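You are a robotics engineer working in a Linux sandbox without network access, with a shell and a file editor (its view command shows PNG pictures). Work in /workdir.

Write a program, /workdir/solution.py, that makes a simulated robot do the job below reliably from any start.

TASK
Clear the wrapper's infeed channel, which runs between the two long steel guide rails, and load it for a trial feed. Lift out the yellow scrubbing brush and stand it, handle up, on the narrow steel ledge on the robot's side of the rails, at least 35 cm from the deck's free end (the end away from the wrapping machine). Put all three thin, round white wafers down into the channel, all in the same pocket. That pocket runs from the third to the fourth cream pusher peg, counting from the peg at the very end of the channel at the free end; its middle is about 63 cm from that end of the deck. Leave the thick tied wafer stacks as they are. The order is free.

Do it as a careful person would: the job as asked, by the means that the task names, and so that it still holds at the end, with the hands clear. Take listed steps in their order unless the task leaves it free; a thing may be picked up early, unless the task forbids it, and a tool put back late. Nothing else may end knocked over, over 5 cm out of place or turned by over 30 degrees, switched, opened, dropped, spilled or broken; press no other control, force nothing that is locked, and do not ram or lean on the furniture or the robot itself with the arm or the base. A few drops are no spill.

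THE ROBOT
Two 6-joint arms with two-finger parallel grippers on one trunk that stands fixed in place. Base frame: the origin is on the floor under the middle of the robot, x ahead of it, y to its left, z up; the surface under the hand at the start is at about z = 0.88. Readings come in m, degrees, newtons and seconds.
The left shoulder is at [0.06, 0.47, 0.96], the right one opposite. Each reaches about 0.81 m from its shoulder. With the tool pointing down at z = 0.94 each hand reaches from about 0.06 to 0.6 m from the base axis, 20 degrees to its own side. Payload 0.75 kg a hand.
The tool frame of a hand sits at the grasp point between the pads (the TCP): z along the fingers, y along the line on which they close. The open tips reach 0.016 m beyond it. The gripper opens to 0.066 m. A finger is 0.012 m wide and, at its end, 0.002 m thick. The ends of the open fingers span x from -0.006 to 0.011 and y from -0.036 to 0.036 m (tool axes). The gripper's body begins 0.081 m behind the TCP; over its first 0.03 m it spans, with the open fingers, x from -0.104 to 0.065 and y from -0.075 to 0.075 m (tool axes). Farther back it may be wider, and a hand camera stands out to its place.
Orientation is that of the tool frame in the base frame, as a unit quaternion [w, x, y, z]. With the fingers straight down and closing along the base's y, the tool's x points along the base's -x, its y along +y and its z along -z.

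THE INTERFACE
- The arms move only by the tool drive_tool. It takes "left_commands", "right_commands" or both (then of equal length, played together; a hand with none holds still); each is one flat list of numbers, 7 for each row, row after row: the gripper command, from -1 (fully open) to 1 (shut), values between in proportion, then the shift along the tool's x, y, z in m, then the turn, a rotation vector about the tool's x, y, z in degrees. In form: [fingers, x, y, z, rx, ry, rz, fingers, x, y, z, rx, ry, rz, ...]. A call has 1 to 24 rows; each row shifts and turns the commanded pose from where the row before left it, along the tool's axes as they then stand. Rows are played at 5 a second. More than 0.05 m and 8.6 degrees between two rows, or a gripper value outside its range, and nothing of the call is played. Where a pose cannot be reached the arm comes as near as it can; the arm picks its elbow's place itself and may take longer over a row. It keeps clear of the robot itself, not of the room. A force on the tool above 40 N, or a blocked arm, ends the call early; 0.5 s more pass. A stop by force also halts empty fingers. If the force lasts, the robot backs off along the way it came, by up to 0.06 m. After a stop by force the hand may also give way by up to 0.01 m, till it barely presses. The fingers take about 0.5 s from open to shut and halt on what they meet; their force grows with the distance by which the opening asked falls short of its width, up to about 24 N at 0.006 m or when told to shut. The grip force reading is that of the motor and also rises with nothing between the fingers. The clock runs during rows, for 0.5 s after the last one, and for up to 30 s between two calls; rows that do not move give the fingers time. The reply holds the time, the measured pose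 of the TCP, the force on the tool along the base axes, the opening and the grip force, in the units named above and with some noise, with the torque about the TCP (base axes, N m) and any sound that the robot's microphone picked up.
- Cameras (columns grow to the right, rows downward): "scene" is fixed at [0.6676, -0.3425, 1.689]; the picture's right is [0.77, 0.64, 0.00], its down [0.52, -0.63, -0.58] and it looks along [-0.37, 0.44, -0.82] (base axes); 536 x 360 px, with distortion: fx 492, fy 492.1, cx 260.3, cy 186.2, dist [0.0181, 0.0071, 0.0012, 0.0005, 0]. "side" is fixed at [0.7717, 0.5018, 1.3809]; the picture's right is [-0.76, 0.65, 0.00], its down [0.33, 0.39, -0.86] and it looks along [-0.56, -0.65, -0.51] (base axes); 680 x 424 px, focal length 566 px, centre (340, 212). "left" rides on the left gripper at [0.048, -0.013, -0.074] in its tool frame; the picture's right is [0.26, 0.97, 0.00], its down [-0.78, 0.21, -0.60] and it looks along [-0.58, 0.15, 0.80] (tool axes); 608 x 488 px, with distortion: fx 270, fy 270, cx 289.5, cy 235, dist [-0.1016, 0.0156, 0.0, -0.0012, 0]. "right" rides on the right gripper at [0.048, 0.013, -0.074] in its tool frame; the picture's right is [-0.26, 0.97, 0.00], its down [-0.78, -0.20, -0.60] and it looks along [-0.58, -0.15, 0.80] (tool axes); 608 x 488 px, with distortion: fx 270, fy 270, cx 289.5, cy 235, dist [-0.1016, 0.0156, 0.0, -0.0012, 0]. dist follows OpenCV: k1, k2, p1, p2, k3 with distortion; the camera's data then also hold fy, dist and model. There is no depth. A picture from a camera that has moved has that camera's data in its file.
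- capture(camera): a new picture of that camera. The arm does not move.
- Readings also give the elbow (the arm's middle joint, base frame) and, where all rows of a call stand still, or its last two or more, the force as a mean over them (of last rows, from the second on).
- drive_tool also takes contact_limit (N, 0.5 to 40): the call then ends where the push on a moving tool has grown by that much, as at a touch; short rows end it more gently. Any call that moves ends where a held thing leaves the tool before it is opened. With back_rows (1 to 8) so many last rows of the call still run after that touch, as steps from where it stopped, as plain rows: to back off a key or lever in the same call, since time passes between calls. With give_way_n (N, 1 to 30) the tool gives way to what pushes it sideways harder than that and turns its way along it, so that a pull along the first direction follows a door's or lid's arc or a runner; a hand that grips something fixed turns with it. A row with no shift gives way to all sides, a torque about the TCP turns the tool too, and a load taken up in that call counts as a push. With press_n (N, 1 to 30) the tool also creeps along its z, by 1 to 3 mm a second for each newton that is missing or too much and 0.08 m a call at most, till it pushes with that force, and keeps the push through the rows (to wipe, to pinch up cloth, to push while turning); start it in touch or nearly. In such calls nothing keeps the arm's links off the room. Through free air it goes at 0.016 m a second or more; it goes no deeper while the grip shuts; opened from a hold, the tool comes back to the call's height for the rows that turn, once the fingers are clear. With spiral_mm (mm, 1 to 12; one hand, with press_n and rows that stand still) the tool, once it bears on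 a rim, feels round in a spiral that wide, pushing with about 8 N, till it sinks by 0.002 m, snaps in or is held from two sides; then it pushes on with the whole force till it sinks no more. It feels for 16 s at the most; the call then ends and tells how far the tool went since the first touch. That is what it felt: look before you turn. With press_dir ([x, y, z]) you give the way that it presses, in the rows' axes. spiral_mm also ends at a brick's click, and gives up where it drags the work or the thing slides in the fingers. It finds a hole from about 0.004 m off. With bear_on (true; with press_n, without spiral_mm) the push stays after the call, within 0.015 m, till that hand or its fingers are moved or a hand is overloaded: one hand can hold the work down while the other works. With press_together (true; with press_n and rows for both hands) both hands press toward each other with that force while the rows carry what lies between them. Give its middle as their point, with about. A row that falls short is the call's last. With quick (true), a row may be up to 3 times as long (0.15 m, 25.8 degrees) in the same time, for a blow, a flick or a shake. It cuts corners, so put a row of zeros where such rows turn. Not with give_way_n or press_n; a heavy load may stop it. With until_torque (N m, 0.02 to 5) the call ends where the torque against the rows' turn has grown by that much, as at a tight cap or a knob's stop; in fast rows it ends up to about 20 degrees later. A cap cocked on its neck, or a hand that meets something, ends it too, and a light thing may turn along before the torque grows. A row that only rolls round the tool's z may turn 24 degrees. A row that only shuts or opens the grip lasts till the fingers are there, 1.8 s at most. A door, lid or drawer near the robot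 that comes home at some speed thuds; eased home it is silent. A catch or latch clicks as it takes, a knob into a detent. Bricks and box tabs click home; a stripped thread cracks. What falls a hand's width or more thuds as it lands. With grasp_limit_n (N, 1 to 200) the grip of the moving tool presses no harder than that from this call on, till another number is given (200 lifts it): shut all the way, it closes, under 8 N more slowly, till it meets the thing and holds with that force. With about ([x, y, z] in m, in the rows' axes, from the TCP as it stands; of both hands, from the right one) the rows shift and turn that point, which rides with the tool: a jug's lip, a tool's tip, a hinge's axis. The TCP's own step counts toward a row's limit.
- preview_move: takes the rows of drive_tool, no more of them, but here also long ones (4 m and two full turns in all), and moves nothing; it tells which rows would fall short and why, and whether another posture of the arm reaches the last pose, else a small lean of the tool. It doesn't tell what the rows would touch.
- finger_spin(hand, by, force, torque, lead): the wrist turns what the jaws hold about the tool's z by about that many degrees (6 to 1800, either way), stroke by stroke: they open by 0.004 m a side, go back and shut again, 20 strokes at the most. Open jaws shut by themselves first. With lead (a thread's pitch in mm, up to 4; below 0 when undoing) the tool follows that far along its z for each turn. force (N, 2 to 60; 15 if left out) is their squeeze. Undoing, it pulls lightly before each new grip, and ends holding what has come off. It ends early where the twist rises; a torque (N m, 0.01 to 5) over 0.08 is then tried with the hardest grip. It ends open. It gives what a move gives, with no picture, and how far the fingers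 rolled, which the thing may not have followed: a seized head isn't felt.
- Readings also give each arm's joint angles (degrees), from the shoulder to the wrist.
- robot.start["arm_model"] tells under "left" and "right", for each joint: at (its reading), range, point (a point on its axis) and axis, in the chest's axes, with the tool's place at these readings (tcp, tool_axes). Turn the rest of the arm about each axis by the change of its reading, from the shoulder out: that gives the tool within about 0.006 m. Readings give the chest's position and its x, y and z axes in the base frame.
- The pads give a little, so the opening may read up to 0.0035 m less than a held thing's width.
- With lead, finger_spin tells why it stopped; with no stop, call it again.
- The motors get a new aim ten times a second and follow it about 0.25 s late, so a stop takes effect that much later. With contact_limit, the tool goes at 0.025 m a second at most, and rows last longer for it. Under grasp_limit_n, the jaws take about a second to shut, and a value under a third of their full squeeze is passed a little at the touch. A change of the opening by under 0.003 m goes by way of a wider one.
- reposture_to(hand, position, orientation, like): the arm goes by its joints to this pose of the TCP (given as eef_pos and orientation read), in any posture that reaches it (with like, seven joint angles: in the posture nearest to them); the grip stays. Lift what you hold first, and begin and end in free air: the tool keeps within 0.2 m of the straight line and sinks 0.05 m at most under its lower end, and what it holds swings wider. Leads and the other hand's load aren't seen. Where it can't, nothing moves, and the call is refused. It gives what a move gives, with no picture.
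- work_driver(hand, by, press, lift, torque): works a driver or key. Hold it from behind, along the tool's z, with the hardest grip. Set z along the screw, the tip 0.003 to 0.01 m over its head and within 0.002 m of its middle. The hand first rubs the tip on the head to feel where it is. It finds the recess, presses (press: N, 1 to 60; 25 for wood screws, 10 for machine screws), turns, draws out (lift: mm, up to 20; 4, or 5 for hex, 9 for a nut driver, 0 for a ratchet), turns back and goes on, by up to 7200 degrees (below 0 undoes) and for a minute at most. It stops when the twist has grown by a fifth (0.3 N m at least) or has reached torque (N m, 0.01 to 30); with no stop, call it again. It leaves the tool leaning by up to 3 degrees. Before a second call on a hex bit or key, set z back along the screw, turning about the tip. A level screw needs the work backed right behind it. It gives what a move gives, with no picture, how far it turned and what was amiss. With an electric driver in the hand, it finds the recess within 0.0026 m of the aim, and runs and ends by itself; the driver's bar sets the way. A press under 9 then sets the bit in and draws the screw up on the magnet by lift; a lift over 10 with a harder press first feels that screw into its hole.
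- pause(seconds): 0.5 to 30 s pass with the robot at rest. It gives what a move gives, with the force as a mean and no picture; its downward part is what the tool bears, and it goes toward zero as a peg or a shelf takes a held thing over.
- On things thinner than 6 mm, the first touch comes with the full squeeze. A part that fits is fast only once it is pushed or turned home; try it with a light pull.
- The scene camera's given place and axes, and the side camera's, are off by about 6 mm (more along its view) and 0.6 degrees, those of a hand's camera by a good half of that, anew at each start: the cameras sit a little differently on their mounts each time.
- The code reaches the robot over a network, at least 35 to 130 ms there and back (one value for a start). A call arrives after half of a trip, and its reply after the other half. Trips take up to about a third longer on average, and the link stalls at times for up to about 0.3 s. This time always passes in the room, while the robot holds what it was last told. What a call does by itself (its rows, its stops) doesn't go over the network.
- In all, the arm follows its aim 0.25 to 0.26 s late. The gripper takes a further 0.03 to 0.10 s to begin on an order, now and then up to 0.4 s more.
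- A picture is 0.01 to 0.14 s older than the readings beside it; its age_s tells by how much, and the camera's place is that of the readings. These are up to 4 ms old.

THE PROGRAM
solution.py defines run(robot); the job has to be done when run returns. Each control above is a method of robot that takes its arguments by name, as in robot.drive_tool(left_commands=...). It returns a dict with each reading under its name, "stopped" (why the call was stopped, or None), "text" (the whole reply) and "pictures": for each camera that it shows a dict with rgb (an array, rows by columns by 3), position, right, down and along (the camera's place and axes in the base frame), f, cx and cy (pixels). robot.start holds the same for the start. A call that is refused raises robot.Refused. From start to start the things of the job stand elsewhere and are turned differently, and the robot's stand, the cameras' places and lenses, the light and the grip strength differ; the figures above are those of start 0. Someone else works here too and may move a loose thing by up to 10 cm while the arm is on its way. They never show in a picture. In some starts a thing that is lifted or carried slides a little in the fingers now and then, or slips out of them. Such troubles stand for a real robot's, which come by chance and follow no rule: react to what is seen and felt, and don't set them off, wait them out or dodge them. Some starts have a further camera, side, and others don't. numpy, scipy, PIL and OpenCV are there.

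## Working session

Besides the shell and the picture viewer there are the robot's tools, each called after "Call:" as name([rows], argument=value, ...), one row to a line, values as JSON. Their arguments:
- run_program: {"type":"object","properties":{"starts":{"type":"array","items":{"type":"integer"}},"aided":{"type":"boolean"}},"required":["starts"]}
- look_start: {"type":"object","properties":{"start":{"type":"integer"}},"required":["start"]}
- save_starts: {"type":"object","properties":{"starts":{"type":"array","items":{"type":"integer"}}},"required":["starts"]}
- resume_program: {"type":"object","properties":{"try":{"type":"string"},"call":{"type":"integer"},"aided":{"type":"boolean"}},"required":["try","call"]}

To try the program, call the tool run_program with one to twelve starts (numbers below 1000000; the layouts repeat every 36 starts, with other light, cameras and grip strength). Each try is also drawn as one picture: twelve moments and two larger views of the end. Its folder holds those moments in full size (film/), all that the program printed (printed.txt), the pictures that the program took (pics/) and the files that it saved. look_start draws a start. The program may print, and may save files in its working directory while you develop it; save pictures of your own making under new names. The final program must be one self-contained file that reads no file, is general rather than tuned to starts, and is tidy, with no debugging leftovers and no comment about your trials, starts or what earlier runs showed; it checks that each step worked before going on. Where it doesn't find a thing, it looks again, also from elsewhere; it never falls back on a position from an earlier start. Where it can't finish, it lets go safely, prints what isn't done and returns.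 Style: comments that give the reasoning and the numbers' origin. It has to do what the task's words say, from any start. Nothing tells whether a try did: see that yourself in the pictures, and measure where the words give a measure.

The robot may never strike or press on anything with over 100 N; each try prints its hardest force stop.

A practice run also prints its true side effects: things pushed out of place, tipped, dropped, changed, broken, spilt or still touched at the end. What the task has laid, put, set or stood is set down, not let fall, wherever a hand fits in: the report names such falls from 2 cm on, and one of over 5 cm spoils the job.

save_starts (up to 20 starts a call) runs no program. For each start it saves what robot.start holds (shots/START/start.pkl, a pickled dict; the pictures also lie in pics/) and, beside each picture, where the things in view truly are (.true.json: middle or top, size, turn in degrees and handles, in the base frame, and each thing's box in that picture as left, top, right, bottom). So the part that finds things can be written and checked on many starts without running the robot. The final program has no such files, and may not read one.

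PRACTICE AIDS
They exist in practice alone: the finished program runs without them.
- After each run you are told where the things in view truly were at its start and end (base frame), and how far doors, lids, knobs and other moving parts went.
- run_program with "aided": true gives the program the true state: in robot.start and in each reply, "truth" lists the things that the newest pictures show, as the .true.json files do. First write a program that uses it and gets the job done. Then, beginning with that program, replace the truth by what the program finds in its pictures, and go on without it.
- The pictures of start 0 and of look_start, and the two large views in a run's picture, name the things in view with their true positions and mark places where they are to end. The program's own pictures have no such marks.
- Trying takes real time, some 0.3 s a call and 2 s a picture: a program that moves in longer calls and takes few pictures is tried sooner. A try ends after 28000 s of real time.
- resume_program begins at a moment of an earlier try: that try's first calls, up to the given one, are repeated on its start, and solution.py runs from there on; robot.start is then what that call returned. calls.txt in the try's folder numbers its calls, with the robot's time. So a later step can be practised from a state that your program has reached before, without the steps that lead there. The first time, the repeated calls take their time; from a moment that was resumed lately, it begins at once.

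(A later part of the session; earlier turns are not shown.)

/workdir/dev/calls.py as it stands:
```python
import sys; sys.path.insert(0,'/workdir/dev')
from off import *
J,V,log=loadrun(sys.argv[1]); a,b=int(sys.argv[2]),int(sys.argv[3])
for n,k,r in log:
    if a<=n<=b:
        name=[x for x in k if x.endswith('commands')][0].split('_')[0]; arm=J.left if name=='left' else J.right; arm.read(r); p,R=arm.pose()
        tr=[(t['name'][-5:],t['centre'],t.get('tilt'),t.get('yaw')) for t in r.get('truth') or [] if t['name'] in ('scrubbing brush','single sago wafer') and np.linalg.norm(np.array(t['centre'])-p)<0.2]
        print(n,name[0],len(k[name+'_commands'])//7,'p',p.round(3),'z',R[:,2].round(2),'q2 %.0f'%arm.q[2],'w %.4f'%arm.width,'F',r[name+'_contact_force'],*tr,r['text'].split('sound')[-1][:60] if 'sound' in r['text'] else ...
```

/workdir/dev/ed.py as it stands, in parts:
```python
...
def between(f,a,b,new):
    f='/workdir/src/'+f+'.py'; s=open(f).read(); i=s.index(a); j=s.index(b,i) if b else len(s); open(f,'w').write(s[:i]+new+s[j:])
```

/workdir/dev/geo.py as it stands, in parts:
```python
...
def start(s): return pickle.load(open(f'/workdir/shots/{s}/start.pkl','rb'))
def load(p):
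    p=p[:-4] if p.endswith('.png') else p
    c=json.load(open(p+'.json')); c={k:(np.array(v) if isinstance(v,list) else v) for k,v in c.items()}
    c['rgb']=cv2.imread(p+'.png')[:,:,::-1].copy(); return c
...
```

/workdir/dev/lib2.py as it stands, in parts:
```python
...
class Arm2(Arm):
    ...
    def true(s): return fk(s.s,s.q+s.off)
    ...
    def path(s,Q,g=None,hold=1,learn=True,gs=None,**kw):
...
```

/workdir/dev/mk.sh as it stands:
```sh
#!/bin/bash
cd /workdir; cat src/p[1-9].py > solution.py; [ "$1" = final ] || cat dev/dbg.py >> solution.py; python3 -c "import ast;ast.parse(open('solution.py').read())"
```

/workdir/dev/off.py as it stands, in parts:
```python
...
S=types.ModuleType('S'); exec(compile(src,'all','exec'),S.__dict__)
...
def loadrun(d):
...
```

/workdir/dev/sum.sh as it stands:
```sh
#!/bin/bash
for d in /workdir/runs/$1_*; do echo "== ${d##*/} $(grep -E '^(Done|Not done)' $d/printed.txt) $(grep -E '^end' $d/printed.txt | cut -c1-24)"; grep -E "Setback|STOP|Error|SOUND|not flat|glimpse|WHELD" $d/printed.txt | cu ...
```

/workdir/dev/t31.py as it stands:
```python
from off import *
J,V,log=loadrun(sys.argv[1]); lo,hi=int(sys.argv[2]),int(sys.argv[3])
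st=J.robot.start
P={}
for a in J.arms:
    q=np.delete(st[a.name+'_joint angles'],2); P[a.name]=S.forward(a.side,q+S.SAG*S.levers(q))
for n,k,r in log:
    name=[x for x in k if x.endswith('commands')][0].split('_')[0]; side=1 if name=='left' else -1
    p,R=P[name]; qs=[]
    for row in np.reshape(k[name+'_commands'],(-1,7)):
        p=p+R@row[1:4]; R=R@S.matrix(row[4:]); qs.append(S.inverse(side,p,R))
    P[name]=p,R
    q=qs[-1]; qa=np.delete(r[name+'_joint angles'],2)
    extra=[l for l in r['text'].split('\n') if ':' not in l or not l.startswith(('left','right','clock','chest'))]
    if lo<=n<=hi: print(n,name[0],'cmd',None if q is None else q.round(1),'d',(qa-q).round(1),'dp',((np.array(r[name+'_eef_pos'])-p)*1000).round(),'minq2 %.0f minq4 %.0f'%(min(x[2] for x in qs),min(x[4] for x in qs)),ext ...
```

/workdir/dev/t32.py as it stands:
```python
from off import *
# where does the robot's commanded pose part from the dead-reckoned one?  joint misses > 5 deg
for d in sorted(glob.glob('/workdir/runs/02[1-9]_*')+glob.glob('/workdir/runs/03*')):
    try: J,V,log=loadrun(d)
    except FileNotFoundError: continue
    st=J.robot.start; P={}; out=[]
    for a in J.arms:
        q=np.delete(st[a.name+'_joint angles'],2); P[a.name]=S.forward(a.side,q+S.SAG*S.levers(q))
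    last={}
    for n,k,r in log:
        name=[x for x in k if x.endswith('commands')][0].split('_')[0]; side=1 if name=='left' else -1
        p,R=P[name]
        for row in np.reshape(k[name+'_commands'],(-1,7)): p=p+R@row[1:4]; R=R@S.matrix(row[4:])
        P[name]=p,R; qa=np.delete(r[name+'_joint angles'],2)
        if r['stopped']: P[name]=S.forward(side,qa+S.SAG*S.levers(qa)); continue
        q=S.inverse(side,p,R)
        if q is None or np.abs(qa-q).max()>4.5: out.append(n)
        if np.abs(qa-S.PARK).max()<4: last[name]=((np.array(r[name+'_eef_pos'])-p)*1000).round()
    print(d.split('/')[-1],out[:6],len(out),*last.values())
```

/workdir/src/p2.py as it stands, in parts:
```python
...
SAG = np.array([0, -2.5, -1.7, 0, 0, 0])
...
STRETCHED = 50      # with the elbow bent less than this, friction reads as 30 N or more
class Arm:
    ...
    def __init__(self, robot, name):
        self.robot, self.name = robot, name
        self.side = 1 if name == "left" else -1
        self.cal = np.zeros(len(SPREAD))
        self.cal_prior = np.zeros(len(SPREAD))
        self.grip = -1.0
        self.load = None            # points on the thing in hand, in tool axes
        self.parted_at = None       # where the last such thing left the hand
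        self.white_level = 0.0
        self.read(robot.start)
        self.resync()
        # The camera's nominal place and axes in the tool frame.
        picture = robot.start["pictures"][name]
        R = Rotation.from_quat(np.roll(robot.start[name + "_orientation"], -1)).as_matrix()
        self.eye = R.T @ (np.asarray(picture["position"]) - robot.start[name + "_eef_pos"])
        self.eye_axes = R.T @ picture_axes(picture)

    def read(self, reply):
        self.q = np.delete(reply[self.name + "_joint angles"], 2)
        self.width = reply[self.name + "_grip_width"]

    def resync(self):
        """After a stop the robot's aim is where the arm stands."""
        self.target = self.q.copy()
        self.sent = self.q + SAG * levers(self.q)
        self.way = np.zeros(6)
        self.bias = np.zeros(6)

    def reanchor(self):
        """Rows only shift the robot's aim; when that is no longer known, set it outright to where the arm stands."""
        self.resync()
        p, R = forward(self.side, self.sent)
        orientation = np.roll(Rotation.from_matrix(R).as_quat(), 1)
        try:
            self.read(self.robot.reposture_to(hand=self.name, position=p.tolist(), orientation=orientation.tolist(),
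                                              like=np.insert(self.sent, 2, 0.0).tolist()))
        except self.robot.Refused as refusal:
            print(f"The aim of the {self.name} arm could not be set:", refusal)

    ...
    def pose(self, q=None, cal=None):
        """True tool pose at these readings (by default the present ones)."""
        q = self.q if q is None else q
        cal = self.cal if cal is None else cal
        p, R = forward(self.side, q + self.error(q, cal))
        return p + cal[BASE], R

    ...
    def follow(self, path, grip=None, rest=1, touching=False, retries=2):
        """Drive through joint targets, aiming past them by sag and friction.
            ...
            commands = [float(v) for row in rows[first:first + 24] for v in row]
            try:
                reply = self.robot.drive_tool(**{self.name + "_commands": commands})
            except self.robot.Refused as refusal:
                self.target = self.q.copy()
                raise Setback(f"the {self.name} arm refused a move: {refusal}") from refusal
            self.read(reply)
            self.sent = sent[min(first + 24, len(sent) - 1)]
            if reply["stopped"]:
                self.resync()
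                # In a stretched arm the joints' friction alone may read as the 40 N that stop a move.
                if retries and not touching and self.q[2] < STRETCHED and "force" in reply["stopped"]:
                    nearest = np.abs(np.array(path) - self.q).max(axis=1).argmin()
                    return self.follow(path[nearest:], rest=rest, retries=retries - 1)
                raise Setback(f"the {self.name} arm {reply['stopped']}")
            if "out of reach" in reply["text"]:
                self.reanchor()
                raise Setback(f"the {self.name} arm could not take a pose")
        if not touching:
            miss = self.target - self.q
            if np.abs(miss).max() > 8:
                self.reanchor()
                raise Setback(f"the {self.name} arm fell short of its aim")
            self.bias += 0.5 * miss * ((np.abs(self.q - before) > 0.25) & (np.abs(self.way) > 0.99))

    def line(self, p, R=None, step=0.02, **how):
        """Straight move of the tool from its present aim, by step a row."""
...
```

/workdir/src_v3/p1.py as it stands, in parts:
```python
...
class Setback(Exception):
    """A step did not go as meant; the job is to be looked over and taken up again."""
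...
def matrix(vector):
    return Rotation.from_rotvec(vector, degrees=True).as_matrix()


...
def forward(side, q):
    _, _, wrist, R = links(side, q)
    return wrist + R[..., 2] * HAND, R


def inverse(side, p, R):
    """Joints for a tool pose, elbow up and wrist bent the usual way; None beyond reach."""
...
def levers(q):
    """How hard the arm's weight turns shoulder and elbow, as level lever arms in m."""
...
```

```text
                                                                                                                                                                                                                                                                                                                                                                                                                                                                                                                                                                                                                                                                                                                                                                                                                                                                                                                                                                                                                                                                                                                                                                                                                                                                                                                                                                                                                                                                                                                                                                                                                                                                                                                                                                                                                                                                                                                                                                                                                                            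                                                                                                                                                                                                                                                                                                                                                                                                                                                                                                                                                      .

start 926167: the program ran to its end; ended at 425 s after 266 calls; force stops 0; side effects: none; picture: runs/033_start926167/film.png
truly, at the start (base frame, m): scrubbing brush middle [0.55, -0.078, 0.922], turned 90.0 degrees; rear ledge top [0.355, 0.22, 0.88], turned 90.0 degrees; single sago wafer middle [0.397, 0.165, 0.882], turned -121.0 degrees; single sago wafer middle [0.378, 0.008, 0.882], turned 60.0 degrees; single sago wafer middle [0.339, -0.125, 0.882], turned 102.0 degrees; chain pusher middle [0.55, 0.035, 0.882], slid to -0.0 (shut -0.104, open 0.004); chain pusher middle [0.55, -0.608, 0.873], slid to -0.0 (shut -0.095, open 0.013); chain pusher middle [0.55, 0.25, 0.882], slid to -0.0 (shut -0.104, open 0.004); fanned tied wafer stack middle [0.55, 0.304, 0.916], turned 90.0 degrees; chain pusher middle [0.55, -0.18, 0.882], slid to -0.0 (shut -0.104, open 0.004); chain carrier middle [0.545, 0.25, 0.794], slid to 0.0 (shut -0.89, open 1.223)
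truly, at the end (base frame, m): scrubbing brush middle [0.383, -0.243, 0.922], turned 90.0 degrees; rear ledge top [0.355, 0.22, 0.88], turned 90.0 degrees; single sago wafer middle [0.551, -0.032, 0.891], turned -40.0 degrees; tail feed pocket top [0.55, -0.073, 0.88], turned 90.0 degrees; single sago wafer middle [0.551, -0.023, 0.887], turned 141.0 degrees; single sago wafer middle [0.55, -0.031, 0.882], turned -179.0 degrees; medium tied wafer stack middle [0.35, 0.6, 0.917], turned 90.0 degrees; long tied wafer stack middle [0.55, 0.517, 0.916], turned 90.0 degrees; chain pusher middle [0.55, 0.465, 0.882], slid to -0.0 (shut -0.104, open 0.004); chain pusher middle [0.55, -0.395, 0.882], slid to -0.0 (shut -0.104, open 0.004); fanned tied wafer stack middle [0.55, 0.304, 0.916], turned 90.0 degrees; long tied wafer stack middle [0.35, 0.75, 0.917], turned 90.0 degrees; chain pusher middle [0.55, -0.608, 0.873], slid to -0.0 (shut -0.095, open 0.013)
truly, parts that move: chain pusher slides from -104 (shut) to 4 (open) mm: -0 at the start, -0 to -0 on the way, -0 at the end; chain pusher slides from -95 (shut) to 13 (open) mm: -0 at the start, -0 to -0 on the way, -0 at the end; chain carrier slides from -890 (shut) to 1223 (open) mm: 0 at the start, 0 to 0 on the way, 0 at the end; sliding guide rail slides from 0 (shut) to 30 (open) mm: 0 at the start, 0 to 0 on the way, 0 at the end; chain carrier slides from -460 (shut) to 1653 (open) mm: 0 at the start, 0 to 0 on the way, 0 at the end; chain carrier slides from -244 (shut) to 1868 (open) mm: 0 at the start, 0 to 0 on the way, 0 at the end; chain carrier slides from -148 (shut) to 1965 (open) mm: 0 at the start, 0 to 0 on the way, 0 at the end; chain pusher slides from -4 (shut) to 104 (open) mm: -0 at the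 start, -0 to -0 on the way, -0 at the end
                                                                                                                                                                                                                                                                                                                                                                                                                                                                                                                                                                                                                                                                                                                                                                                                                                                                                                                                                                                                                                                                                                                                                                                                                                                                                                                                                                                                                                                                                                                                                                                                                                                                                                                                                                                                                                                                                                                                                                                                                                                                                                                                                                                                                                                                                                                                                                                                                                                     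                                                                                                                                             .
```

```bash
cd /workdir; dev/sum.sh 033 | grep -v WHELD; cd dev; sed -i 's/02\[1-9\]_\*.)+glob.glob(.\/workdir\/runs\/03\*/033_*/' t32.py; python3 t32.py; python3 - <<'E'
import json,glob
f=sorted(glob.glob('/workdir/shots/*/pics/*scene.true.json')+glob.glob('/workdir/shots/*/*scene*.true.json'))[0]
d=json.load(open(f)); d=d if isinstance(d,list) else d.get('things',d)
for t in d:
    if any(k in t['name'] for k in ('ledge','pocket','brush')): print(t)
E
```

```text
== 033_start312121 Done. end 518 s, 319 calls    
      1 Setback: the brush slipped out
      1    STOP #56 stopped in row 2 (left hand): the held thing left the tool; the commanded pose is now the measured one
      1 Setback: the left arm stopped in row 2 (left hand): the held thing left the tool; the commanded pose is now the measured one
== 033_start433735 Done. end 406 s, 242 calls    
== 033_start45025 Done. end 468 s, 293 calls    
== 033_start560080 Done. end 436 s, 260 calls    
== 033_start636070 Done. end 443 s, 269 calls    
== 033_start745630 Done. end 426 s, 252 calls    
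== 033_start779959 Done. end 530 s, 299 calls    
== 033_start825277 Done. end 410 s, 260 calls    
== 033_start883600 Done. end 441 s, 264 calls    
== 033_start885820 Done. end 469 s, 283 calls    
      1 Setback: a wafer is not where it was
== 033_start926167 Done. end 425 s, 266 calls    
== 033_start948826 Done. end 460 s, 280 calls    
033_start312121 [178, 232, 298, 299] 4 [  9.  -5. -11.] [10.  1. -9.]
033_start433735 [] 0 [ 7. -2. -8.] [ 6.  2. -7.]
033_start45025 [] 0 [ 6. -2. -6.] [ 7.  3. -8.]
033_start560080 [] 0 [ 8. -1. -5.] [ 6.  1. -6.]
033_start636070 [] 0 [ 5. -4. -6.] [  5.   0. -11.]
033_start745630 [244] 1 [ 7.  0. -9.] [ 7.  3. -5.]
033_start779959 [] 0 [ 7. -4. -7.] [ 4. -1. -7.]
033_start825277 [] 0 [ 6.  0. -8.] [ 6.  3. -9.]
033_start883600 [] 0 [  8.  -1. -11.] [ 8.  4. -8.]
033_start885820 [] 0 [ 3. -5. -5.] [ 4. -1. -7.]
033_start926167 [] 0 [ 5. -2. -9.] [ 6.  2. -5.]
033_start948826 [] 0 [ 5.  3. -8.] [ 5.  2. -9.]
{'name': 'scrubbing brush', 'centre': [0.55, 0.022, 0.922], 'size': [0.163, 0.063, 0.084], 'yaw': 90.0, 'tilt': 0, 'foot_top_z': [0.88, 0.964], 'handles': [[0.55, 0.012, 0.955]], 'box': [307, 245, 376, 329]}
{'name': 'rear ledge', 'top': [0.355, 0.32, 0.88], 'size': [1.26, 0.14], 'yaw': 90.0}
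{'name': 'tail feed pocket', 'top': [0.55, 0.027, 0.88], 'size': [0.196, 0.078], 'yaw': 90.0}
```

```bash
cd /workdir; sed -n 1,50p runs/033_start312121/printed.txt | cut -c1-170; cd dev; python3 calls.py /workdir/runs/033_start312121 46 62 | cut -c1-200; python3 t31.py /workdir/runs/033_start312121 176 179 | cut -c1-200
```

```text
   0.0 #0 >survey
cx y0 0.6013884191086851 0.07700000000000046 wafers [[ 0.3651 -0.1517],[0.3989 0.2244],[0.4086 0.0102]]
left [ 0.527  0.424 -0.116 -1.784 -2.017  0.645  0.224 -0.007 -0.054  0.175  0.083 -0.006 -0.002  0.004 -0.003 -0.     0.001]
right [ 0.273  0.353  0.011 -1.035  0.523  2.786  0.258 -0.232 -0.206 -0.041 -0.099 -0.006 -0.005  0.009  0.003  0.     0.002]
  62.1 #40 >move_brush
  62.1 #40  >find_brush
   brush X -0.001 [0.601 0.07  0.922] [0.01 1.   0.  ] [0. 0. 1.]
  72.5 #46  >search_ledge 3
  72.5 #46  >carry_brush {32}
   MOVE left w 0.022 op 0.048 d8 [ 0.45 -0.6  -0.66] -> [0.435 0.366 0.894] x [-0.  1.  0.] up [-0. -0.  1.] [6, 10, 17, 2]
   MOVE left w 0.022 op 0.048 d8 [ 0.45 -0.6  -0.66] -> [0.435 0.366 0.894] x [-0.  1.  0.] up [-0. -0.  1.] [6, 10, 17, 2]
Setback: the brush slipped out
  90.9 #55 >recover
   STOP #56 stopped in row 2 (left hand): the held thing left the tool; the commanded pose is now the measured one
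Setback: the left arm stopped in row 2 (left hand): the held thing left the tool; the commanded pose is now the measured one
  91.7 #56 >recover
  93.7 #57 >move_brush
  93.7 #57  >find_brush
   brush X 0.024 [0.625 0.046 0.926] [-0.24  0.94 -0.24] [0.68 0.34 0.65]
 110.3 #65  >search_ledge 3
 110.3 #65  >carry_brush {32}
   MOVE left w 0.022 op 0.036 d-4 [ 0.5  -0.69 -0.53] -> [0.412 0.483 0.9  ] x [-0.31 -0.95  0.  ] up [-0.2   0.06  0.98] [8, 18, 28, 2]
   MOVE left w 0.022 op 0.036 d-4 [ 0.5  -0.69 -0.53] -> [0.412 0.483 0.9  ] x [-0.31 -0.95  0.  ] up [-0.2   0.06  0.98] [8, 18, 28, 2]
   HELD up [0.84 0.31 0.44] slide [0. 0. 4.] w 0.017
   MOVE left w 0.022 op 0.036 d-8 [ 0.5  -0.69 -0.53] -> [0.393 0.481 0.9  ] x [-0.59 -0.81 -0.  ] up [-0.17  0.12  0.98] [1, 18, 28, 2]
   HELD up [0.26 0.64 0.72] slide [2. 0. 6.] w 0.017
   HELD up [-0.15  0.1   0.98] slide [3. 0. 7.] w 0.017
   HELD up [-0.1   0.08  0.99] slide [2. 0. 6.] w 0.017
   MOVE left w 0.022 op 0.036 d-13 [-0.23  0.95 -0.2 ] -> [0.393 0.486 0.894] x [-0.59 -0.81 -0.  ] up [-0.  0.  1.] [2, 2, 1, 2]
   HELD up [-0. -0.  1.] slide [0. 0. 0.] w 0.017
 167.7 #98   >find_brush
   brush X -0.215 [0.386 0.487 0.922] [-0.68 -0.74  0.  ] [0. 0. 1.]
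 175.1 #104  >search_ledge 3
 175.1 #104  >carry_brush {32}
   MOVE left w 0.022 op 0.048 d16 [-0.  0. -1.] -> [0.435 0.366 0.894] x [-0. -1.  0.] up [-0.  0.  1.] [3, 8, 7, 2]
   MOVE left w 0.022 op 0.048 d16 [-0.  0. -1.] -> [0.435 0.366 0.894] x [-0. -1.  0.] up [-0.  0.  1.] [3, 8, 7, 2]
   HELD up [0.02 0.01 1.  ] slide [ 0.  0. -2.] w 0.0198
   HELD up [-0.    0.05  1.  ] slide [0. 0. 0.] w 0.0198
   HELD up [-0.    0.05  1.  ] slide [0. 0. 0.] w 0.0198
   HELD up [-0.    0.05  1.  ] slide [0. 0. 0.] w 0.0198
 210.7 #128   >find_brush
   brush X -0.165 [0.437 0.368 0.922] [-0.01 -1.    0.  ] [0. 0. 1.]
 217.6 #134 >load_wafer
 217.6 #134  >bring_to_edge
 217.6 #134   >slide left [[0.3989 0.2244],[0.3374 0.22  ]] <(3, 3)> [35.2297 12.5026 91.2638  0.0309 70.0113 11.6565]
 223.0 #136    <find_wafer [[0.3994 0.2249],V136]
 236.4 #147    <find_wafer [[0.3426 0.2181],V147]
 236.4 #147   <slide [[0.3426 0.2181],V147]
 236.4 #147   >find_brush
   brush X -0.165 [0.437 0.368 0.922] [-0.01 -1.    0.  ] [0. 0. 1.]
47 r 20 p [ 0.346 -0.47   1.226] z [ 0.33 -0.02 -0.94] q2 80 w 0.0664 F [10.9, 0.2, 11.0] 
48 l 17 p [0.578 0.103 1.011] z [ 0.45 -0.6  -0.66] q2 70 w 0.0661 F [-17.8, 10.4, -2.8] 
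50 l 4 p [0.591 0.088 0.974] z [ 0.45 -0.6  -0.66] q2 67 w 0.0476 F [-15.3, 9.1, 0.9] 
51 l 2 p [0.588 0.087 0.972] z [ 0.44 -0.6  -0.66] q2 68 w 0.0476 F [3.0, -1.0, 6.0] 
53 l 6 p [0.602 0.066 0.948] z [ 0.45 -0.6  -0.66] q2 61 w 0.0476 F [-19.6, 12.3, -0.3] 
54 l 4 p [0.604 0.066 0.95 ] z [ 0.45 -0.6  -0.66] q2 60 w 0.0224 F [-21.6, 12.1, 0.4] 
55 l 7 p [0.604 0.066 1.023] z [ 0.45 -0.6  -0.66] q2 50 w 0.0000 F [-0.7, 0.1, -9.1] 
56 l 11 p [0.603 0.066 1.023] z [ 0.44 -0.6  -0.67] q2 50 w 0.0000 F [-17.5, 10.9, -7.1] 
57 l 7 p [0.604 0.067 1.077] z [ 0.44 -0.6  -0.67] q2 33 w 0.0000 F [-27.0, 16.5, -10.4] 
58 l 15 p [0.48  0.078 1.102] z [ 0.49 -0.06 -0.87] q2 37 w 0.0659 F [14.9, -15.8, 5.5] 
60 l 14 p [0.553 0.07  1.082] z [ 0.54 -0.21 -0.81] q2 28 w 0.0659 F [-22.2, 19.1, -11.3] 
62 l 8 p [0.54 0.07 1.07] z [ 0.6  -0.19 -0.78] q2 47 w 0.0659 F [22.8, -22.2, 8.8] 
176 l cmd [  27.4   53.7   32.3   39.9   66.1 -151.3] d [-0.3  2.5  1.2 -0.3  0.4 -0.6] dp [ -2.   5. -38.] minq2 32 minq4 66 []
177 l cmd [  27.4   53.7   32.3   39.9   66.1 -151.3] d [-0.3  2.6  0.5 -0.4  0.8 -0.3] dp [ -2.   4. -35.] minq2 32 minq4 66 []
178 l cmd [  24.3   45.1   44.1   43.    64.  -157.5] d [ 0.3  5.6 -0.3 -0.9  0.6  0.2] dp [ -1.  -1. -63.] minq2 35 minq4 64 []
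179 l cmd [  22.4   40.1   42.2   41.4   70.3 -154.4] d [ 0.4  5.2  0.8 -0.8 -0.  -0.2] dp [  2.  -3. -63.] minq2 42 minq4 66 []
```

View /workdir/runs/033_start312121/film.png

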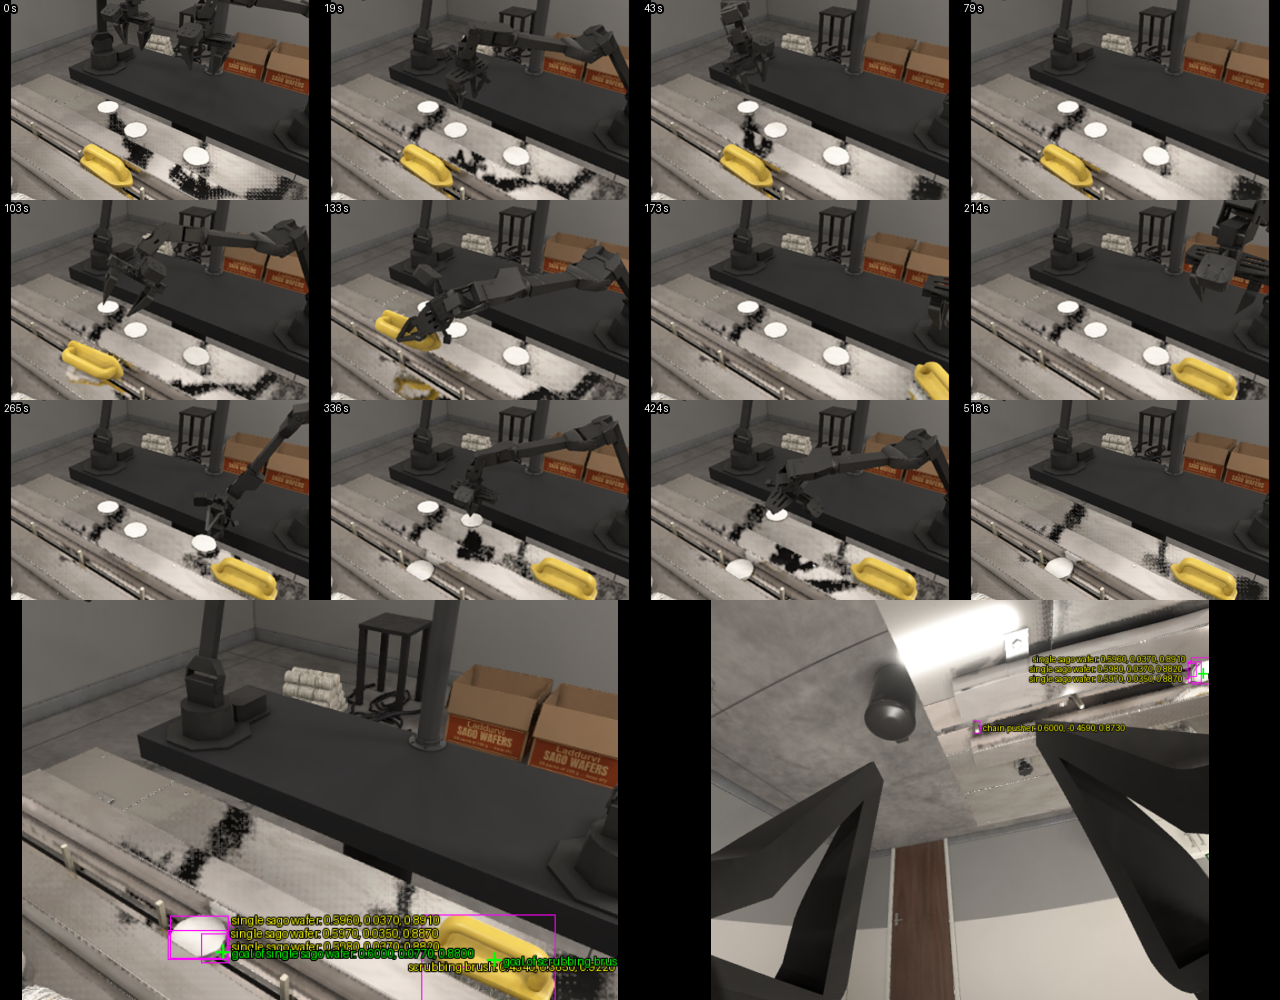

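```bash
cd /workdir/dev; cat > t37.py <<'E'
from off import *
# mean of (reading + sag - dead-reckoned aim) between stops, per arm, with the two guesses of the aim after a stop
for d in sys.argv[1:]:
  for mode in ('sag','plain'):
    J,V,log=loadrun(d); st=J.robot.start; P={}; seg={'left':[[]],'right':[[]]}
    for a in J.arms:
        q=np.delete(st[a.name+'_joint angles'],2); P[a.name]=S.forward(a.side,q+S.SAG*S.levers(q))
    for n,k,r in log:
        name=[x for x in k if x.endswith('commands')][0].split('_')[0]; side=1 if name=='left' else -1
        p,R=P[name]
        for row in np.reshape(k[name+'_commands'],(-1,7)): p=p+R@row[1:4]; R=R@S.matrix(row[4:])
        P[name]=p,R; qa=np.delete(r[name+'_joint angles'],2)
        if r['stopped']:
            if mode=='sag': print(d[-14:],n,r['stopped'][:150])
            P[name]=S.forward(side,qa+S.SAG*S.levers(qa)*(mode=='sag')); seg[name].append([]); continue
        q=S.inverse(side,p,R)
        if q is not None: seg[name][-1].append(qa+S.SAG*S.levers(qa)-q)
    for name in seg:
        if len(seg[name])>1: print('  ',mode,name,[(len(s),np.mean(s,axis=0).round(1).tolist()) for s in seg[name] if len(s)>3])
E
grep -l STOP /workdir/runs/0{2,3}*/printed.txt; python3 t37.py $(grep -l STOP /workdir/runs/0{2,3}*/printed.txt | xargs -n1 dirname)
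```

```text
/workdir/runs/020_start15/printed.txt
/workdir/runs/033_start312121/printed.txt
ns/020_start15 56 stopped in row 3 (left hand): the force on the tool passed its limit at 40 N (the readings are from after the stop); the commanded pose is now the mea
   sag left [(19, [-0.3, -0.2, -0.6, 0.5, 0.1, -0.2]), (26, [-0.2, 0.5, -0.6, -0.0, -0.1, 0.1])]
   plain left [(19, [-0.3, -0.2, -0.6, 0.5, 0.1, -0.2]), (26, [-0.4, -1.1, -0.8, 0.6, -0.1, -0.4])]
33_start312121 56 stopped in row 2 (left hand): the held thing left the tool; the commanded pose is now the measured one
   sag left [(17, [0.1, -0.3, 0.3, -0.2, -0.1, -0.1]), (179, [0.0, 0.6, -0.9, 0.1, 0.1, 0.0])]
   plain left [(17, [0.1, -0.3, 0.3, -0.2, -0.1, -0.1]), (179, [-0.1, -1.0, -1.3, -0.2, 0.1, 0.1])]
```

```bash
cd /workdir; python3 - <<'E'
import sys; sys.path.insert(0,'dev'); from ed import *
between('p2','''            if reply["stopped"]:
''','''        if not touching:
            miss =''','''            stop = reply["stopped"] or ("could not take a pose" if "out of reach" in reply["text"] else None)
            if stop:
                self.reanchor()
                # In a stretched arm the joints' friction alone may read as the 40 N that stop a move.
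                if retries and not touching and self.q[2] < STRETCHED and "force" in stop:
                    nearest = np.abs(np.array(path) - self.q).max(axis=1).argmin()
                    return self.follow(path[nearest:], rest=rest, retries=retries - 1)
                raise Setback(f"the {self.name} arm {stop}")
''')
sub('p2','''    def resync(self):
        """After a stop the robot's aim is where the arm stands."""
        self.target = self.q.copy()
        self.sent = self.q + SAG * levers(self.q)
''','''    def rest_here(self):
        """Take the robot's aim to be the one that holds the arm where it stands."""
        self.target = self.q.copy()
        self.sent = self.q + SAG * levers(self.q)
''')
sub('p2','''        self.read(robot.start)
        self.resync()''','''        self.read(robot.start)
        self.rest_here()''')
sub('p2','''        """Rows only shift the robot's aim; when that is no longer known, set it outright to where the arm stands."""
        self.resync()''','''        """Rows only shift the robot's aim, so when a stop has changed that, it is set outright."""
        self.rest_here()''')
E
sed -n 36,64p src/p2.py; sed -n 112,160p src/p2.py
cat src/p1.py src/p2.py > solution.py; cat >> solution.py <<'E'

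def run(robot):
    np.set_printoptions(precision=1, suppress=True, linewidth=200)
    class A(Arm):
        def __init__(s):
            s.robot, s.name, s.side, s.cal, s.grip, s.load = robot, 'left', 1, np.zeros(17), 1.0, None
            s.read(robot.start); s.rest_here()
    a = A(); print(robot.start['stopped'], robot.start['left_contact_force'])
    def show(t): print(t, a.q, 'p', a.pose()[0] * 1000, 'aim', a.pose(a.target)[0] * 1000, 'w', a.width, 'miss', a.target - a.q)
    show('start'); a.reanchor(); show('anchored')
    a.line(a.pose(a.target)[0] + [-0.03, 0.03, 0.03], step=0.012); show('clear')
E
```

```text
        # The camera's nominal place and axes in the tool frame.
        picture = robot.start["pictures"][name]
        R = Rotation.from_quat(np.roll(robot.start[name + "_orientation"], -1)).as_matrix()
        self.eye = R.T @ (np.asarray(picture["position"]) - robot.start[name + "_eef_pos"])
        self.eye_axes = R.T @ picture_axes(picture)

    def read(self, reply):
        self.q = np.delete(reply[self.name + "_joint angles"], 2)
        self.width = reply[self.name + "_grip_width"]

    def rest_here(self):
        """Take the robot's aim to be the one that holds the arm where it stands."""
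        self.target = self.q.copy()
        self.sent = self.q + SAG * levers(self.q)
        self.way = np.zeros(6)
        self.bias = np.zeros(6)

    def reanchor(self):
        """Rows only shift the robot's aim, so when a stop has changed that, it is set outright."""
        self.rest_here()
        p, R = forward(self.side, self.sent)
        orientation = np.roll(Rotation.from_matrix(R).as_quat(), 1)
        try:
            self.read(self.robot.reposture_to(hand=self.name, position=p.tolist(), orientation=orientation.tolist(),
                                              like=np.insert(self.sent, 2, 0.0).tolist()))
        except self.robot.Refused as refusal:
            print(f"The aim of the {self.name} arm could not be set:", refusal)

    def error(self, q, cal):

    def follow(self, path, grip=None, rest=1, touching=False, retries=2):
        """Drive through joint targets, aiming past them by sag and friction.

        The grip changes evenly on the way. In free air what is left of the miss
        is learnt; when touching, the miss is the push and is left alone.
        """
        before, sent = self.q, [self.sent]
        grips = np.linspace(self.grip, self.grip if grip is None else grip, len(path) + 1)[1:]
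        rows = []
        for q, self.grip in zip(path, grips):
            way, self.way = self.way, np.clip(self.way + (q - self.target) * 10, -1, 1)
            # A joint that turns back stands still till its slack is taken up, and the tool
            # would dip by centimetres meanwhile; so the slack is taken up first.
            turns_back = np.abs(self.way - way)[1:3].max() > 1 and np.abs(q - self.target)[1:3].max() > 1.5
            for stage in [self.target] * int(turns_back) + [q]:
                for step in self.steps(sent[-1], self.overshoot(stage), 0.049, 8.5):    # a row's limits
                    (p0, R0), (p1, R1) = forward(self.side, sent[-1]), forward(self.side, step)
                    rows.append([self.grip, *(R0.T @ (p1 - p0)), *rotvec(R0.T @ R1)])
                    sent.append(step)
            self.target = q
        rows += [[self.grip, 0, 0, 0, 0, 0, 0]] * rest
        for first in range(0, len(rows), 24):
            commands = [float(v) for row in rows[first:first + 24] for v in row]
            try:
                reply = self.robot.drive_tool(**{self.name + "_commands": commands})
            except self.robot.Refused as refusal:
                self.target = self.q.copy()
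                raise Setback(f"the {self.name} arm refused a move: {refusal}") from refusal
            self.read(reply)
            self.sent = sent[min(first + 24, len(sent) - 1)]
            stop = reply["stopped"] or ("could not take a pose" if "out of reach" in reply["text"] else None)
            if stop:
                self.reanchor()
                # In a stretched arm the joints' friction alone may read as the 40 N that stop a move.
                if retries and not touching and self.q[2] < STRETCHED and "force" in stop:
                    nearest = np.abs(np.array(path) - self.q).max(axis=1).argmin()
                    return self.follow(path[nearest:], rest=rest, retries=retries - 1)
                raise Setback(f"the {self.name} arm {stop}")
        if not touching:
            miss = self.target - self.q
            if np.abs(miss).max() > 8:
                self.reanchor()
                raise Setback(f"the {self.name} arm fell short of its aim")
            self.bias += 0.5 * miss * ((np.abs(self.q - before) > 0.25) & (np.abs(self.way) > 0.99))

    def line(self, p, R=None, step=0.02, **how):
        """Straight move of the tool from its present aim, by step a row."""
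        p0, R0 = self.pose(self.target)
```

Call:
resume_program(try="020_start15", call=56)

```text
start 15: the program ran to its end; ended at 91 s after 2 calls; force stops 1, the hardest at 40 N; side effects: brush is still touched; picture: runs/034_start15/film.png
truly, at the start (base frame, m): scrubbing brush middle [0.55, 0.122, 0.922], turned 90.0 degrees; rear ledge top [0.355, 0.42, 0.88], turned 90.0 degrees; single sago wafer middle [0.338, 0.096, 0.882], turned 168.0 degrees; single sago wafer middle [0.39, -0.028, 0.882], turned 30.0 degrees; single sago wafer middle [0.371, -0.211, 0.882], turned -150.0 degrees; medium tied wafer stack middle [0.35, 0.8, 0.917], turned 90.0 degrees; long tied wafer stack middle [0.35, 0.95, 0.917], turned 90.0 degrees; long tied wafer stack middle [0.55, 0.717, 0.916], turned 90.0 degrees; chain pusher middle [0.55, 0.665, 0.882], slid to -0.0 (shut -0.104, open 0.004); chain pusher middle [0.55, 0.88, 0.882], slid to -0.0 (shut -0.104, open 0.004); chain pusher middle [0.55, -0.195, 0.882], slid to -0.0 (shut -0.104, open 0.004); chain pusher middle [0.55, 0.02, 0.882], slid to -0.0 (shut -0.104, open 0.004); short tied wafer stack middle [0.55, 0.98, 0.916], turned 90.0 degrees; fanned tied wafer stack middle [0.55, 0.504, 0.916], turned 90.0 degrees; chain carrier middle [0.546, -0.077, 0.794], slid to 0.0 (shut -0.363, open 1.749); chain carrier middle [0.546, 0.568, 0.794], slid to 0.0 (shut -1.008, open 1.104)
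truly, at the end (base frame, m): scrubbing brush middle [0.515, 0.152, 1.022], turned 90.0 degrees; rear ledge top [0.355, 0.42, 0.88], turned 90.0 degrees; single sago wafer middle [0.338, 0.096, 0.882], turned 168.0 degrees; tail feed pocket top [0.55, 0.127, 0.88], turned 90.0 degrees; single sago wafer middle [0.39, -0.028, 0.882], turned 30.0 degrees; single sago wafer middle [0.371, -0.211, 0.882], turned -150.0 degrees; chain pusher middle [0.55, 0.235, 0.882], slid to -0.0 (shut -0.104, open 0.004); chain pusher middle [0.55, 0.02, 0.882], slid to -0.0 (shut -0.104, open 0.004); chain carrier middle [0.546, 0.138, 0.794], slid to 0.0 (shut -0.578, open 1.534); chain carrier middle [0.546, 0.235, 0.794], slid to 0.0 (shut -0.675, open 1.438); long tied wafer stack middle [0.75, 0.08, 0.917], turned 102.0 degrees; chain carrier middle [0.546, 0.02, 0.794], slid to 0.0 (shut -0.46, open 1.653); chain carrier middle [0.546, 0.353, 0.794], slid to 0.0 (shut -0.793, open 1.32); chain carrier middle [0.546, -0.077, 0.794], slid to 0.0 (shut -0.363, open 1.749); chain pusher middle [0.55, -0.077, 0.782], slid to -0.0 (shut -0.004, open 0.104); chain pusher middle [0.55, 0.45, 0.882], slid to -0.0 (shut -0.104, open 0.004)
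truly, parts that move: chain pusher slides from -104 (shut) to 4 (open) mm: -0 at the start, -0 to -0 on the way, -0 at the end; chain carrier slides from -363 (shut) to 1749 (open) mm: 0 at the start, 0 to 0 on the way, 0 at the end; chain carrier slides from -1008 (shut) to 1104 (open) mm: 0 at the start, 0 to 0 on the way, 0 at the end; chain carrier slides from -244 (shut) to 1868 (open) mm: 0 at the start, 0 to 0 on the way, 0 at the end; sliding guide rail slides from 0 (shut) to 30 (open) mm: 0 at the start, 0 to 0 on the way, 0 at the end; chain pusher slides from -4 (shut) to 104 (open) mm: -0 at the start, -0 to -0 on the way, -0 at the end; chain carrier slides from -460 (shut) to 1653 (open) mm: 0 at the start, 0 to 0 on the way, 0 at the end; chain pusher slides from -95 (shut) to 13 (open) mm: -0 at the start, -0 to -0 on the way, -0 at the end
stopped in row 3 (left hand): the force on the tool passed its limit at 40 N (the readings are from after the stop); the commanded pose is now the measured one [-27.3, 14.2, -11.5]
start [ 28.4  43.4  37.3  24.8  84.4 120. ] p [ 543.   114.1 1010.3] aim [ 543.   114.1 1010.3] w 0.0205 miss [0. 0. 0. 0. 0. 0.]
anchored [ 28.3  43.9  37.1  24.6  84.3 120.1] p [ 545.   114.9 1006.1] aim [ 543.   114.1 1010.3] w 0.0205 miss [ 0.1 -0.5  0.2  0.2  0.1 -0.1]
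clear [ 27.   31.6  52.9  25.1  81.5 117.1] p [ 515.1  144.1 1037.6] aim [ 513.   144.1 1040.3] w 0.0205 miss [ 0.  -0.4  0.2  0.2  0.2  0.1]
```

```bash
cd /workdir; dev/mk.sh final; cp solution.py solution_v4.py; rm -rf src_v4; cp -r src src_v4; dev/mk.sh
```

```text
(no output)
```

Call:
run_program(starts=[304595,776342,71969,195812,144335,449366,564137,301664,459959,652238,131105,687848])

```text
start 304595: the program ran to its end; ended at 484 s after 287 calls; force stops 0; side effects: none; picture: runs/035_start304595/film.png
truly, at the start (base frame, m): scrubbing brush middle [0.55, 0.022, 0.922], turned 90.0 degrees; rear ledge top [0.355, 0.32, 0.88], turned 90.0 degrees; single sago wafer middle [0.329, 0.124, 0.882], turned -78.0 degrees; tail feed pocket top [0.55, 0.027, 0.88], turned 90.0 degrees; single sago wafer middle [0.394, -0.015, 0.882], turned 85.0 degrees; single sago wafer middle [0.34, -0.221, 0.882], turned -47.0 degrees; chain pusher middle [0.55, -0.08, 0.882], slid to -0.0 (shut -0.104, open 0.004); chain pusher middle [0.55, 0.135, 0.882], slid to -0.0 (shut -0.104, open 0.004); chain pusher middle [0.55, -0.295, 0.882], slid to -0.0 (shut -0.104, open 0.004); chain carrier middle [0.546, -0.176, 0.794], slid to 0.0 (shut -0.363, open 1.749); chain carrier middle [0.545, 0.135, 0.794], slid to 0.0 (shut -0.675, open 1.438); chain pusher middle [0.55, 0.35, 0.882], slid to -0.0 (shut -0.104, open 0.004)
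truly, at the end (base frame, m): scrubbing brush middle [0.386, 0.299, 0.922], turned 90.0 degrees; rear ledge top [0.355, 0.32, 0.88], turned 90.0 degrees; single sago wafer middle [0.55, -0.01, 0.887], turned -162.0 degrees; tail feed pocket top [0.55, 0.027, 0.88], turned 90.0 degrees; single sago wafer middle [0.549, -0.006, 0.882], turned 2.0 degrees; single sago wafer middle [0.549, -0.007, 0.891], turned -127.0 degrees; fanned tied wafer stack middle [0.55, 0.404, 0.916], turned 90.0 degrees; medium tied wafer stack middle [0.35, 0.7, 0.917], turned 90.0 degrees; long tied wafer stack middle [0.55, 0.617, 0.916], turned 90.0 degrees; chain pusher middle [0.55, -0.508, 0.873], slid to -0.0 (shut -0.095, open 0.013); chain pusher middle [0.55, 0.565, 0.882], slid to -0.0 (shut -0.104, open 0.004); chain pusher middle [0.55, 0.35, 0.882], slid to -0.0 (shut -0.104, open 0.004); sliding guide rail middle [0.623, 0.388, 0.903], slid to 0.0 (shut 0.0, open 0.03); chain pusher middle [0.55, -0.295, 0.882], slid to -0.0 (shut -0.104, open 0.004); wafer crumb middle [0.452, 0.162, 0.926], turned 95.0 degrees
truly, parts that move: chain pusher slides from -104 (shut) to 4 (open) mm: -0 at the start, -0 to -0 on the way, -0 at the end; chain carrier slides from -363 (shut) to 1749 (open) mm: 0 at the start, 0 to 0 on the way, 0 at the end; chain carrier slides from -675 (shut) to 1438 (open) mm: 0 at the start, 0 to 0 on the way, 0 at the end; sliding guide rail slides from 0 (shut) to 30 (open) mm: 0 at the start, 0 to 0 on the way, 0 at the end; chain pusher slides from -95 (shut) to 13 (open) mm: -0 at the start, -0 to -0 on the way, -0 at the end; tail clamp knob turns from 0 (shut) to 180 (open) degrees: 0 at the start, 0 to 0 on the way, 0 at the end; chain carrier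 slides from -460 (shut) to 1653 (open) mm: 0 at the start, 0 to 0 on the way, 0 at the end; chain pusher slides from -4 (shut) to 104 (open) mm: -0 at the start, -0 to -0 on the way, -0 at the end
                                                                                                                                                                                                                                                                                                                                                                                                                                                                                                                                                                                                                                                                                                                                                                                                                                                                                                                                                                                                                                                                                                                                                                                                                                                                                                                                                                                                                                                                                                                                                                                                                                                                                                                                                                                                                                                                                                                                                                                                                                                                                                                                                                                                                                                                                          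                                                                                                                                                                                                                                                                                                        .

start 776342: the program ran to its end; ended at 119 s after 61 calls; force stops 1, the hardest at 40 N; side effects: brush is still touched; picture: runs/035_start776342/film.png
truly, at the start (base frame, m): scrubbing brush middle [0.55, -0.028, 0.922], turned 90.0 degrees; rear ledge top [0.355, 0.27, 0.88], turned 90.0 degrees; single sago wafer middle [0.392, -0.125, 0.882], turned 101.0 degrees; tail feed pocket top [0.55, -0.023, 0.88], turned 90.0 degrees; single sago wafer middle [0.31, -0.243, 0.882], turned -175.0 degrees; single sago wafer middle [0.381, -0.362, 0.882], turned -136.0 degrees; medium tied wafer stack middle [0.35, 0.65, 0.917], turned 90.0 degrees; long tied wafer stack middle [0.55, 0.567, 0.916], turned 90.0 degrees; long tied wafer stack middle [0.35, 0.8, 0.917], turned 90.0 degrees; chain pusher middle [0.55, 0.73, 0.882], slid to -0.0 (shut -0.104, open 0.004); short tied wafer stack middle [0.55, 0.83, 0.916], turned 90.0 degrees; chain pusher middle [0.55, -0.345, 0.882], slid to -0.0 (shut -0.104, open 0.004); chain pusher middle [0.55, -0.13, 0.882], slid to -0.0 (shut -0.104, open 0.004); fanned tied wafer stack middle [0.55, 0.354, 0.916], turned 90.0 degrees; long tied wafer stack middle [0.74, 0.57, 0.917], turned 98.0 degrees; chain carrier middle [0.546, 0.418, 0.794], slid to 0.0 (shut -1.008, open 1.104)
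truly, at the end (base frame, m): scrubbing brush middle [0.548, -0.029, 0.984], turned 90.0 degrees; rear ledge top [0.355, 0.27, 0.88], turned 90.0 degrees; single sago wafer middle [0.392, -0.125, 0.882], turned 101.0 degrees; tail feed pocket top [0.55, -0.023, 0.88], turned 90.0 degrees; single sago wafer middle [0.31, -0.243, 0.882], turned -175.0 degrees; single sago wafer middle [0.381, -0.362, 0.882], turned -136.0 degrees; chain pusher middle [0.55, -0.13, 0.882], slid to -0.0 (shut -0.104, open 0.004); chain pusher middle [0.55, 0.085, 0.882], slid to -0.0 (shut -0.104, open 0.004); long tied wafer stack middle [0.75, -0.07, 0.917], turned 102.0 degrees; long tied wafer stack middle [0.74, -0.24, 0.917], turned 84.0 degrees; chain pusher middle [0.55, -0.345, 0.882], slid to -0.0 (shut -0.104, open 0.004); sliding guide rail middle [0.623, 0.337, 0.903], slid to 0.0 (shut 0.0, open 0.03); fanned tied wafer stack middle [0.55, 0.354, 0.916], turned 90.0 degrees; chain pusher middle [0.55, -0.559, 0.873], slid to -0.0 (shut -0.095, open 0.013)
truly, parts that move: chain pusher slides from -104 (shut) to 4 (open) mm: -0 at the start, -0 to -0 on the way, -0 at the end; chain carrier slides from -1008 (shut) to 1104 (open) mm: 0 at the start, 0 to 0 on the way, 0 at the end; chain pusher slides from -95 (shut) to 13 (open) mm: -0 at the start, -0 to -0 on the way, -0 at the end; sliding guide rail slides from 0 (shut) to 30 (open) mm: 0 at the start, 0 to 0 on the way, 0 at the end; tail clamp knob turns from 0 (shut) to 180 (open) degrees: 0 at the start, 0 to 0 on the way, 0 at the end; crumb drawer slides from 0 (shut) to 380 (open) mm: 0 at the start, 0 to 0 on the way, 0 at the end
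                                                                                                                                                                                                                                                                                                                                                                                                                                                                                                                                                                                                                                                                                                                                                                                                                                                                                                                                                                                                                                                                                                                                                                                                                                                                                                                                                                                                                                                                                                                                                                                                                                                                                                                                                                                                                                                                                                                                                                                                                                                                                                                                                                                                                                                                                                                                                                                                                                                                                                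                                                                                                  .

start 71969: the program ran to its end; ended at 438 s after 271 calls; force stops 0; side effects: none; picture: runs/035_start71969/film.png
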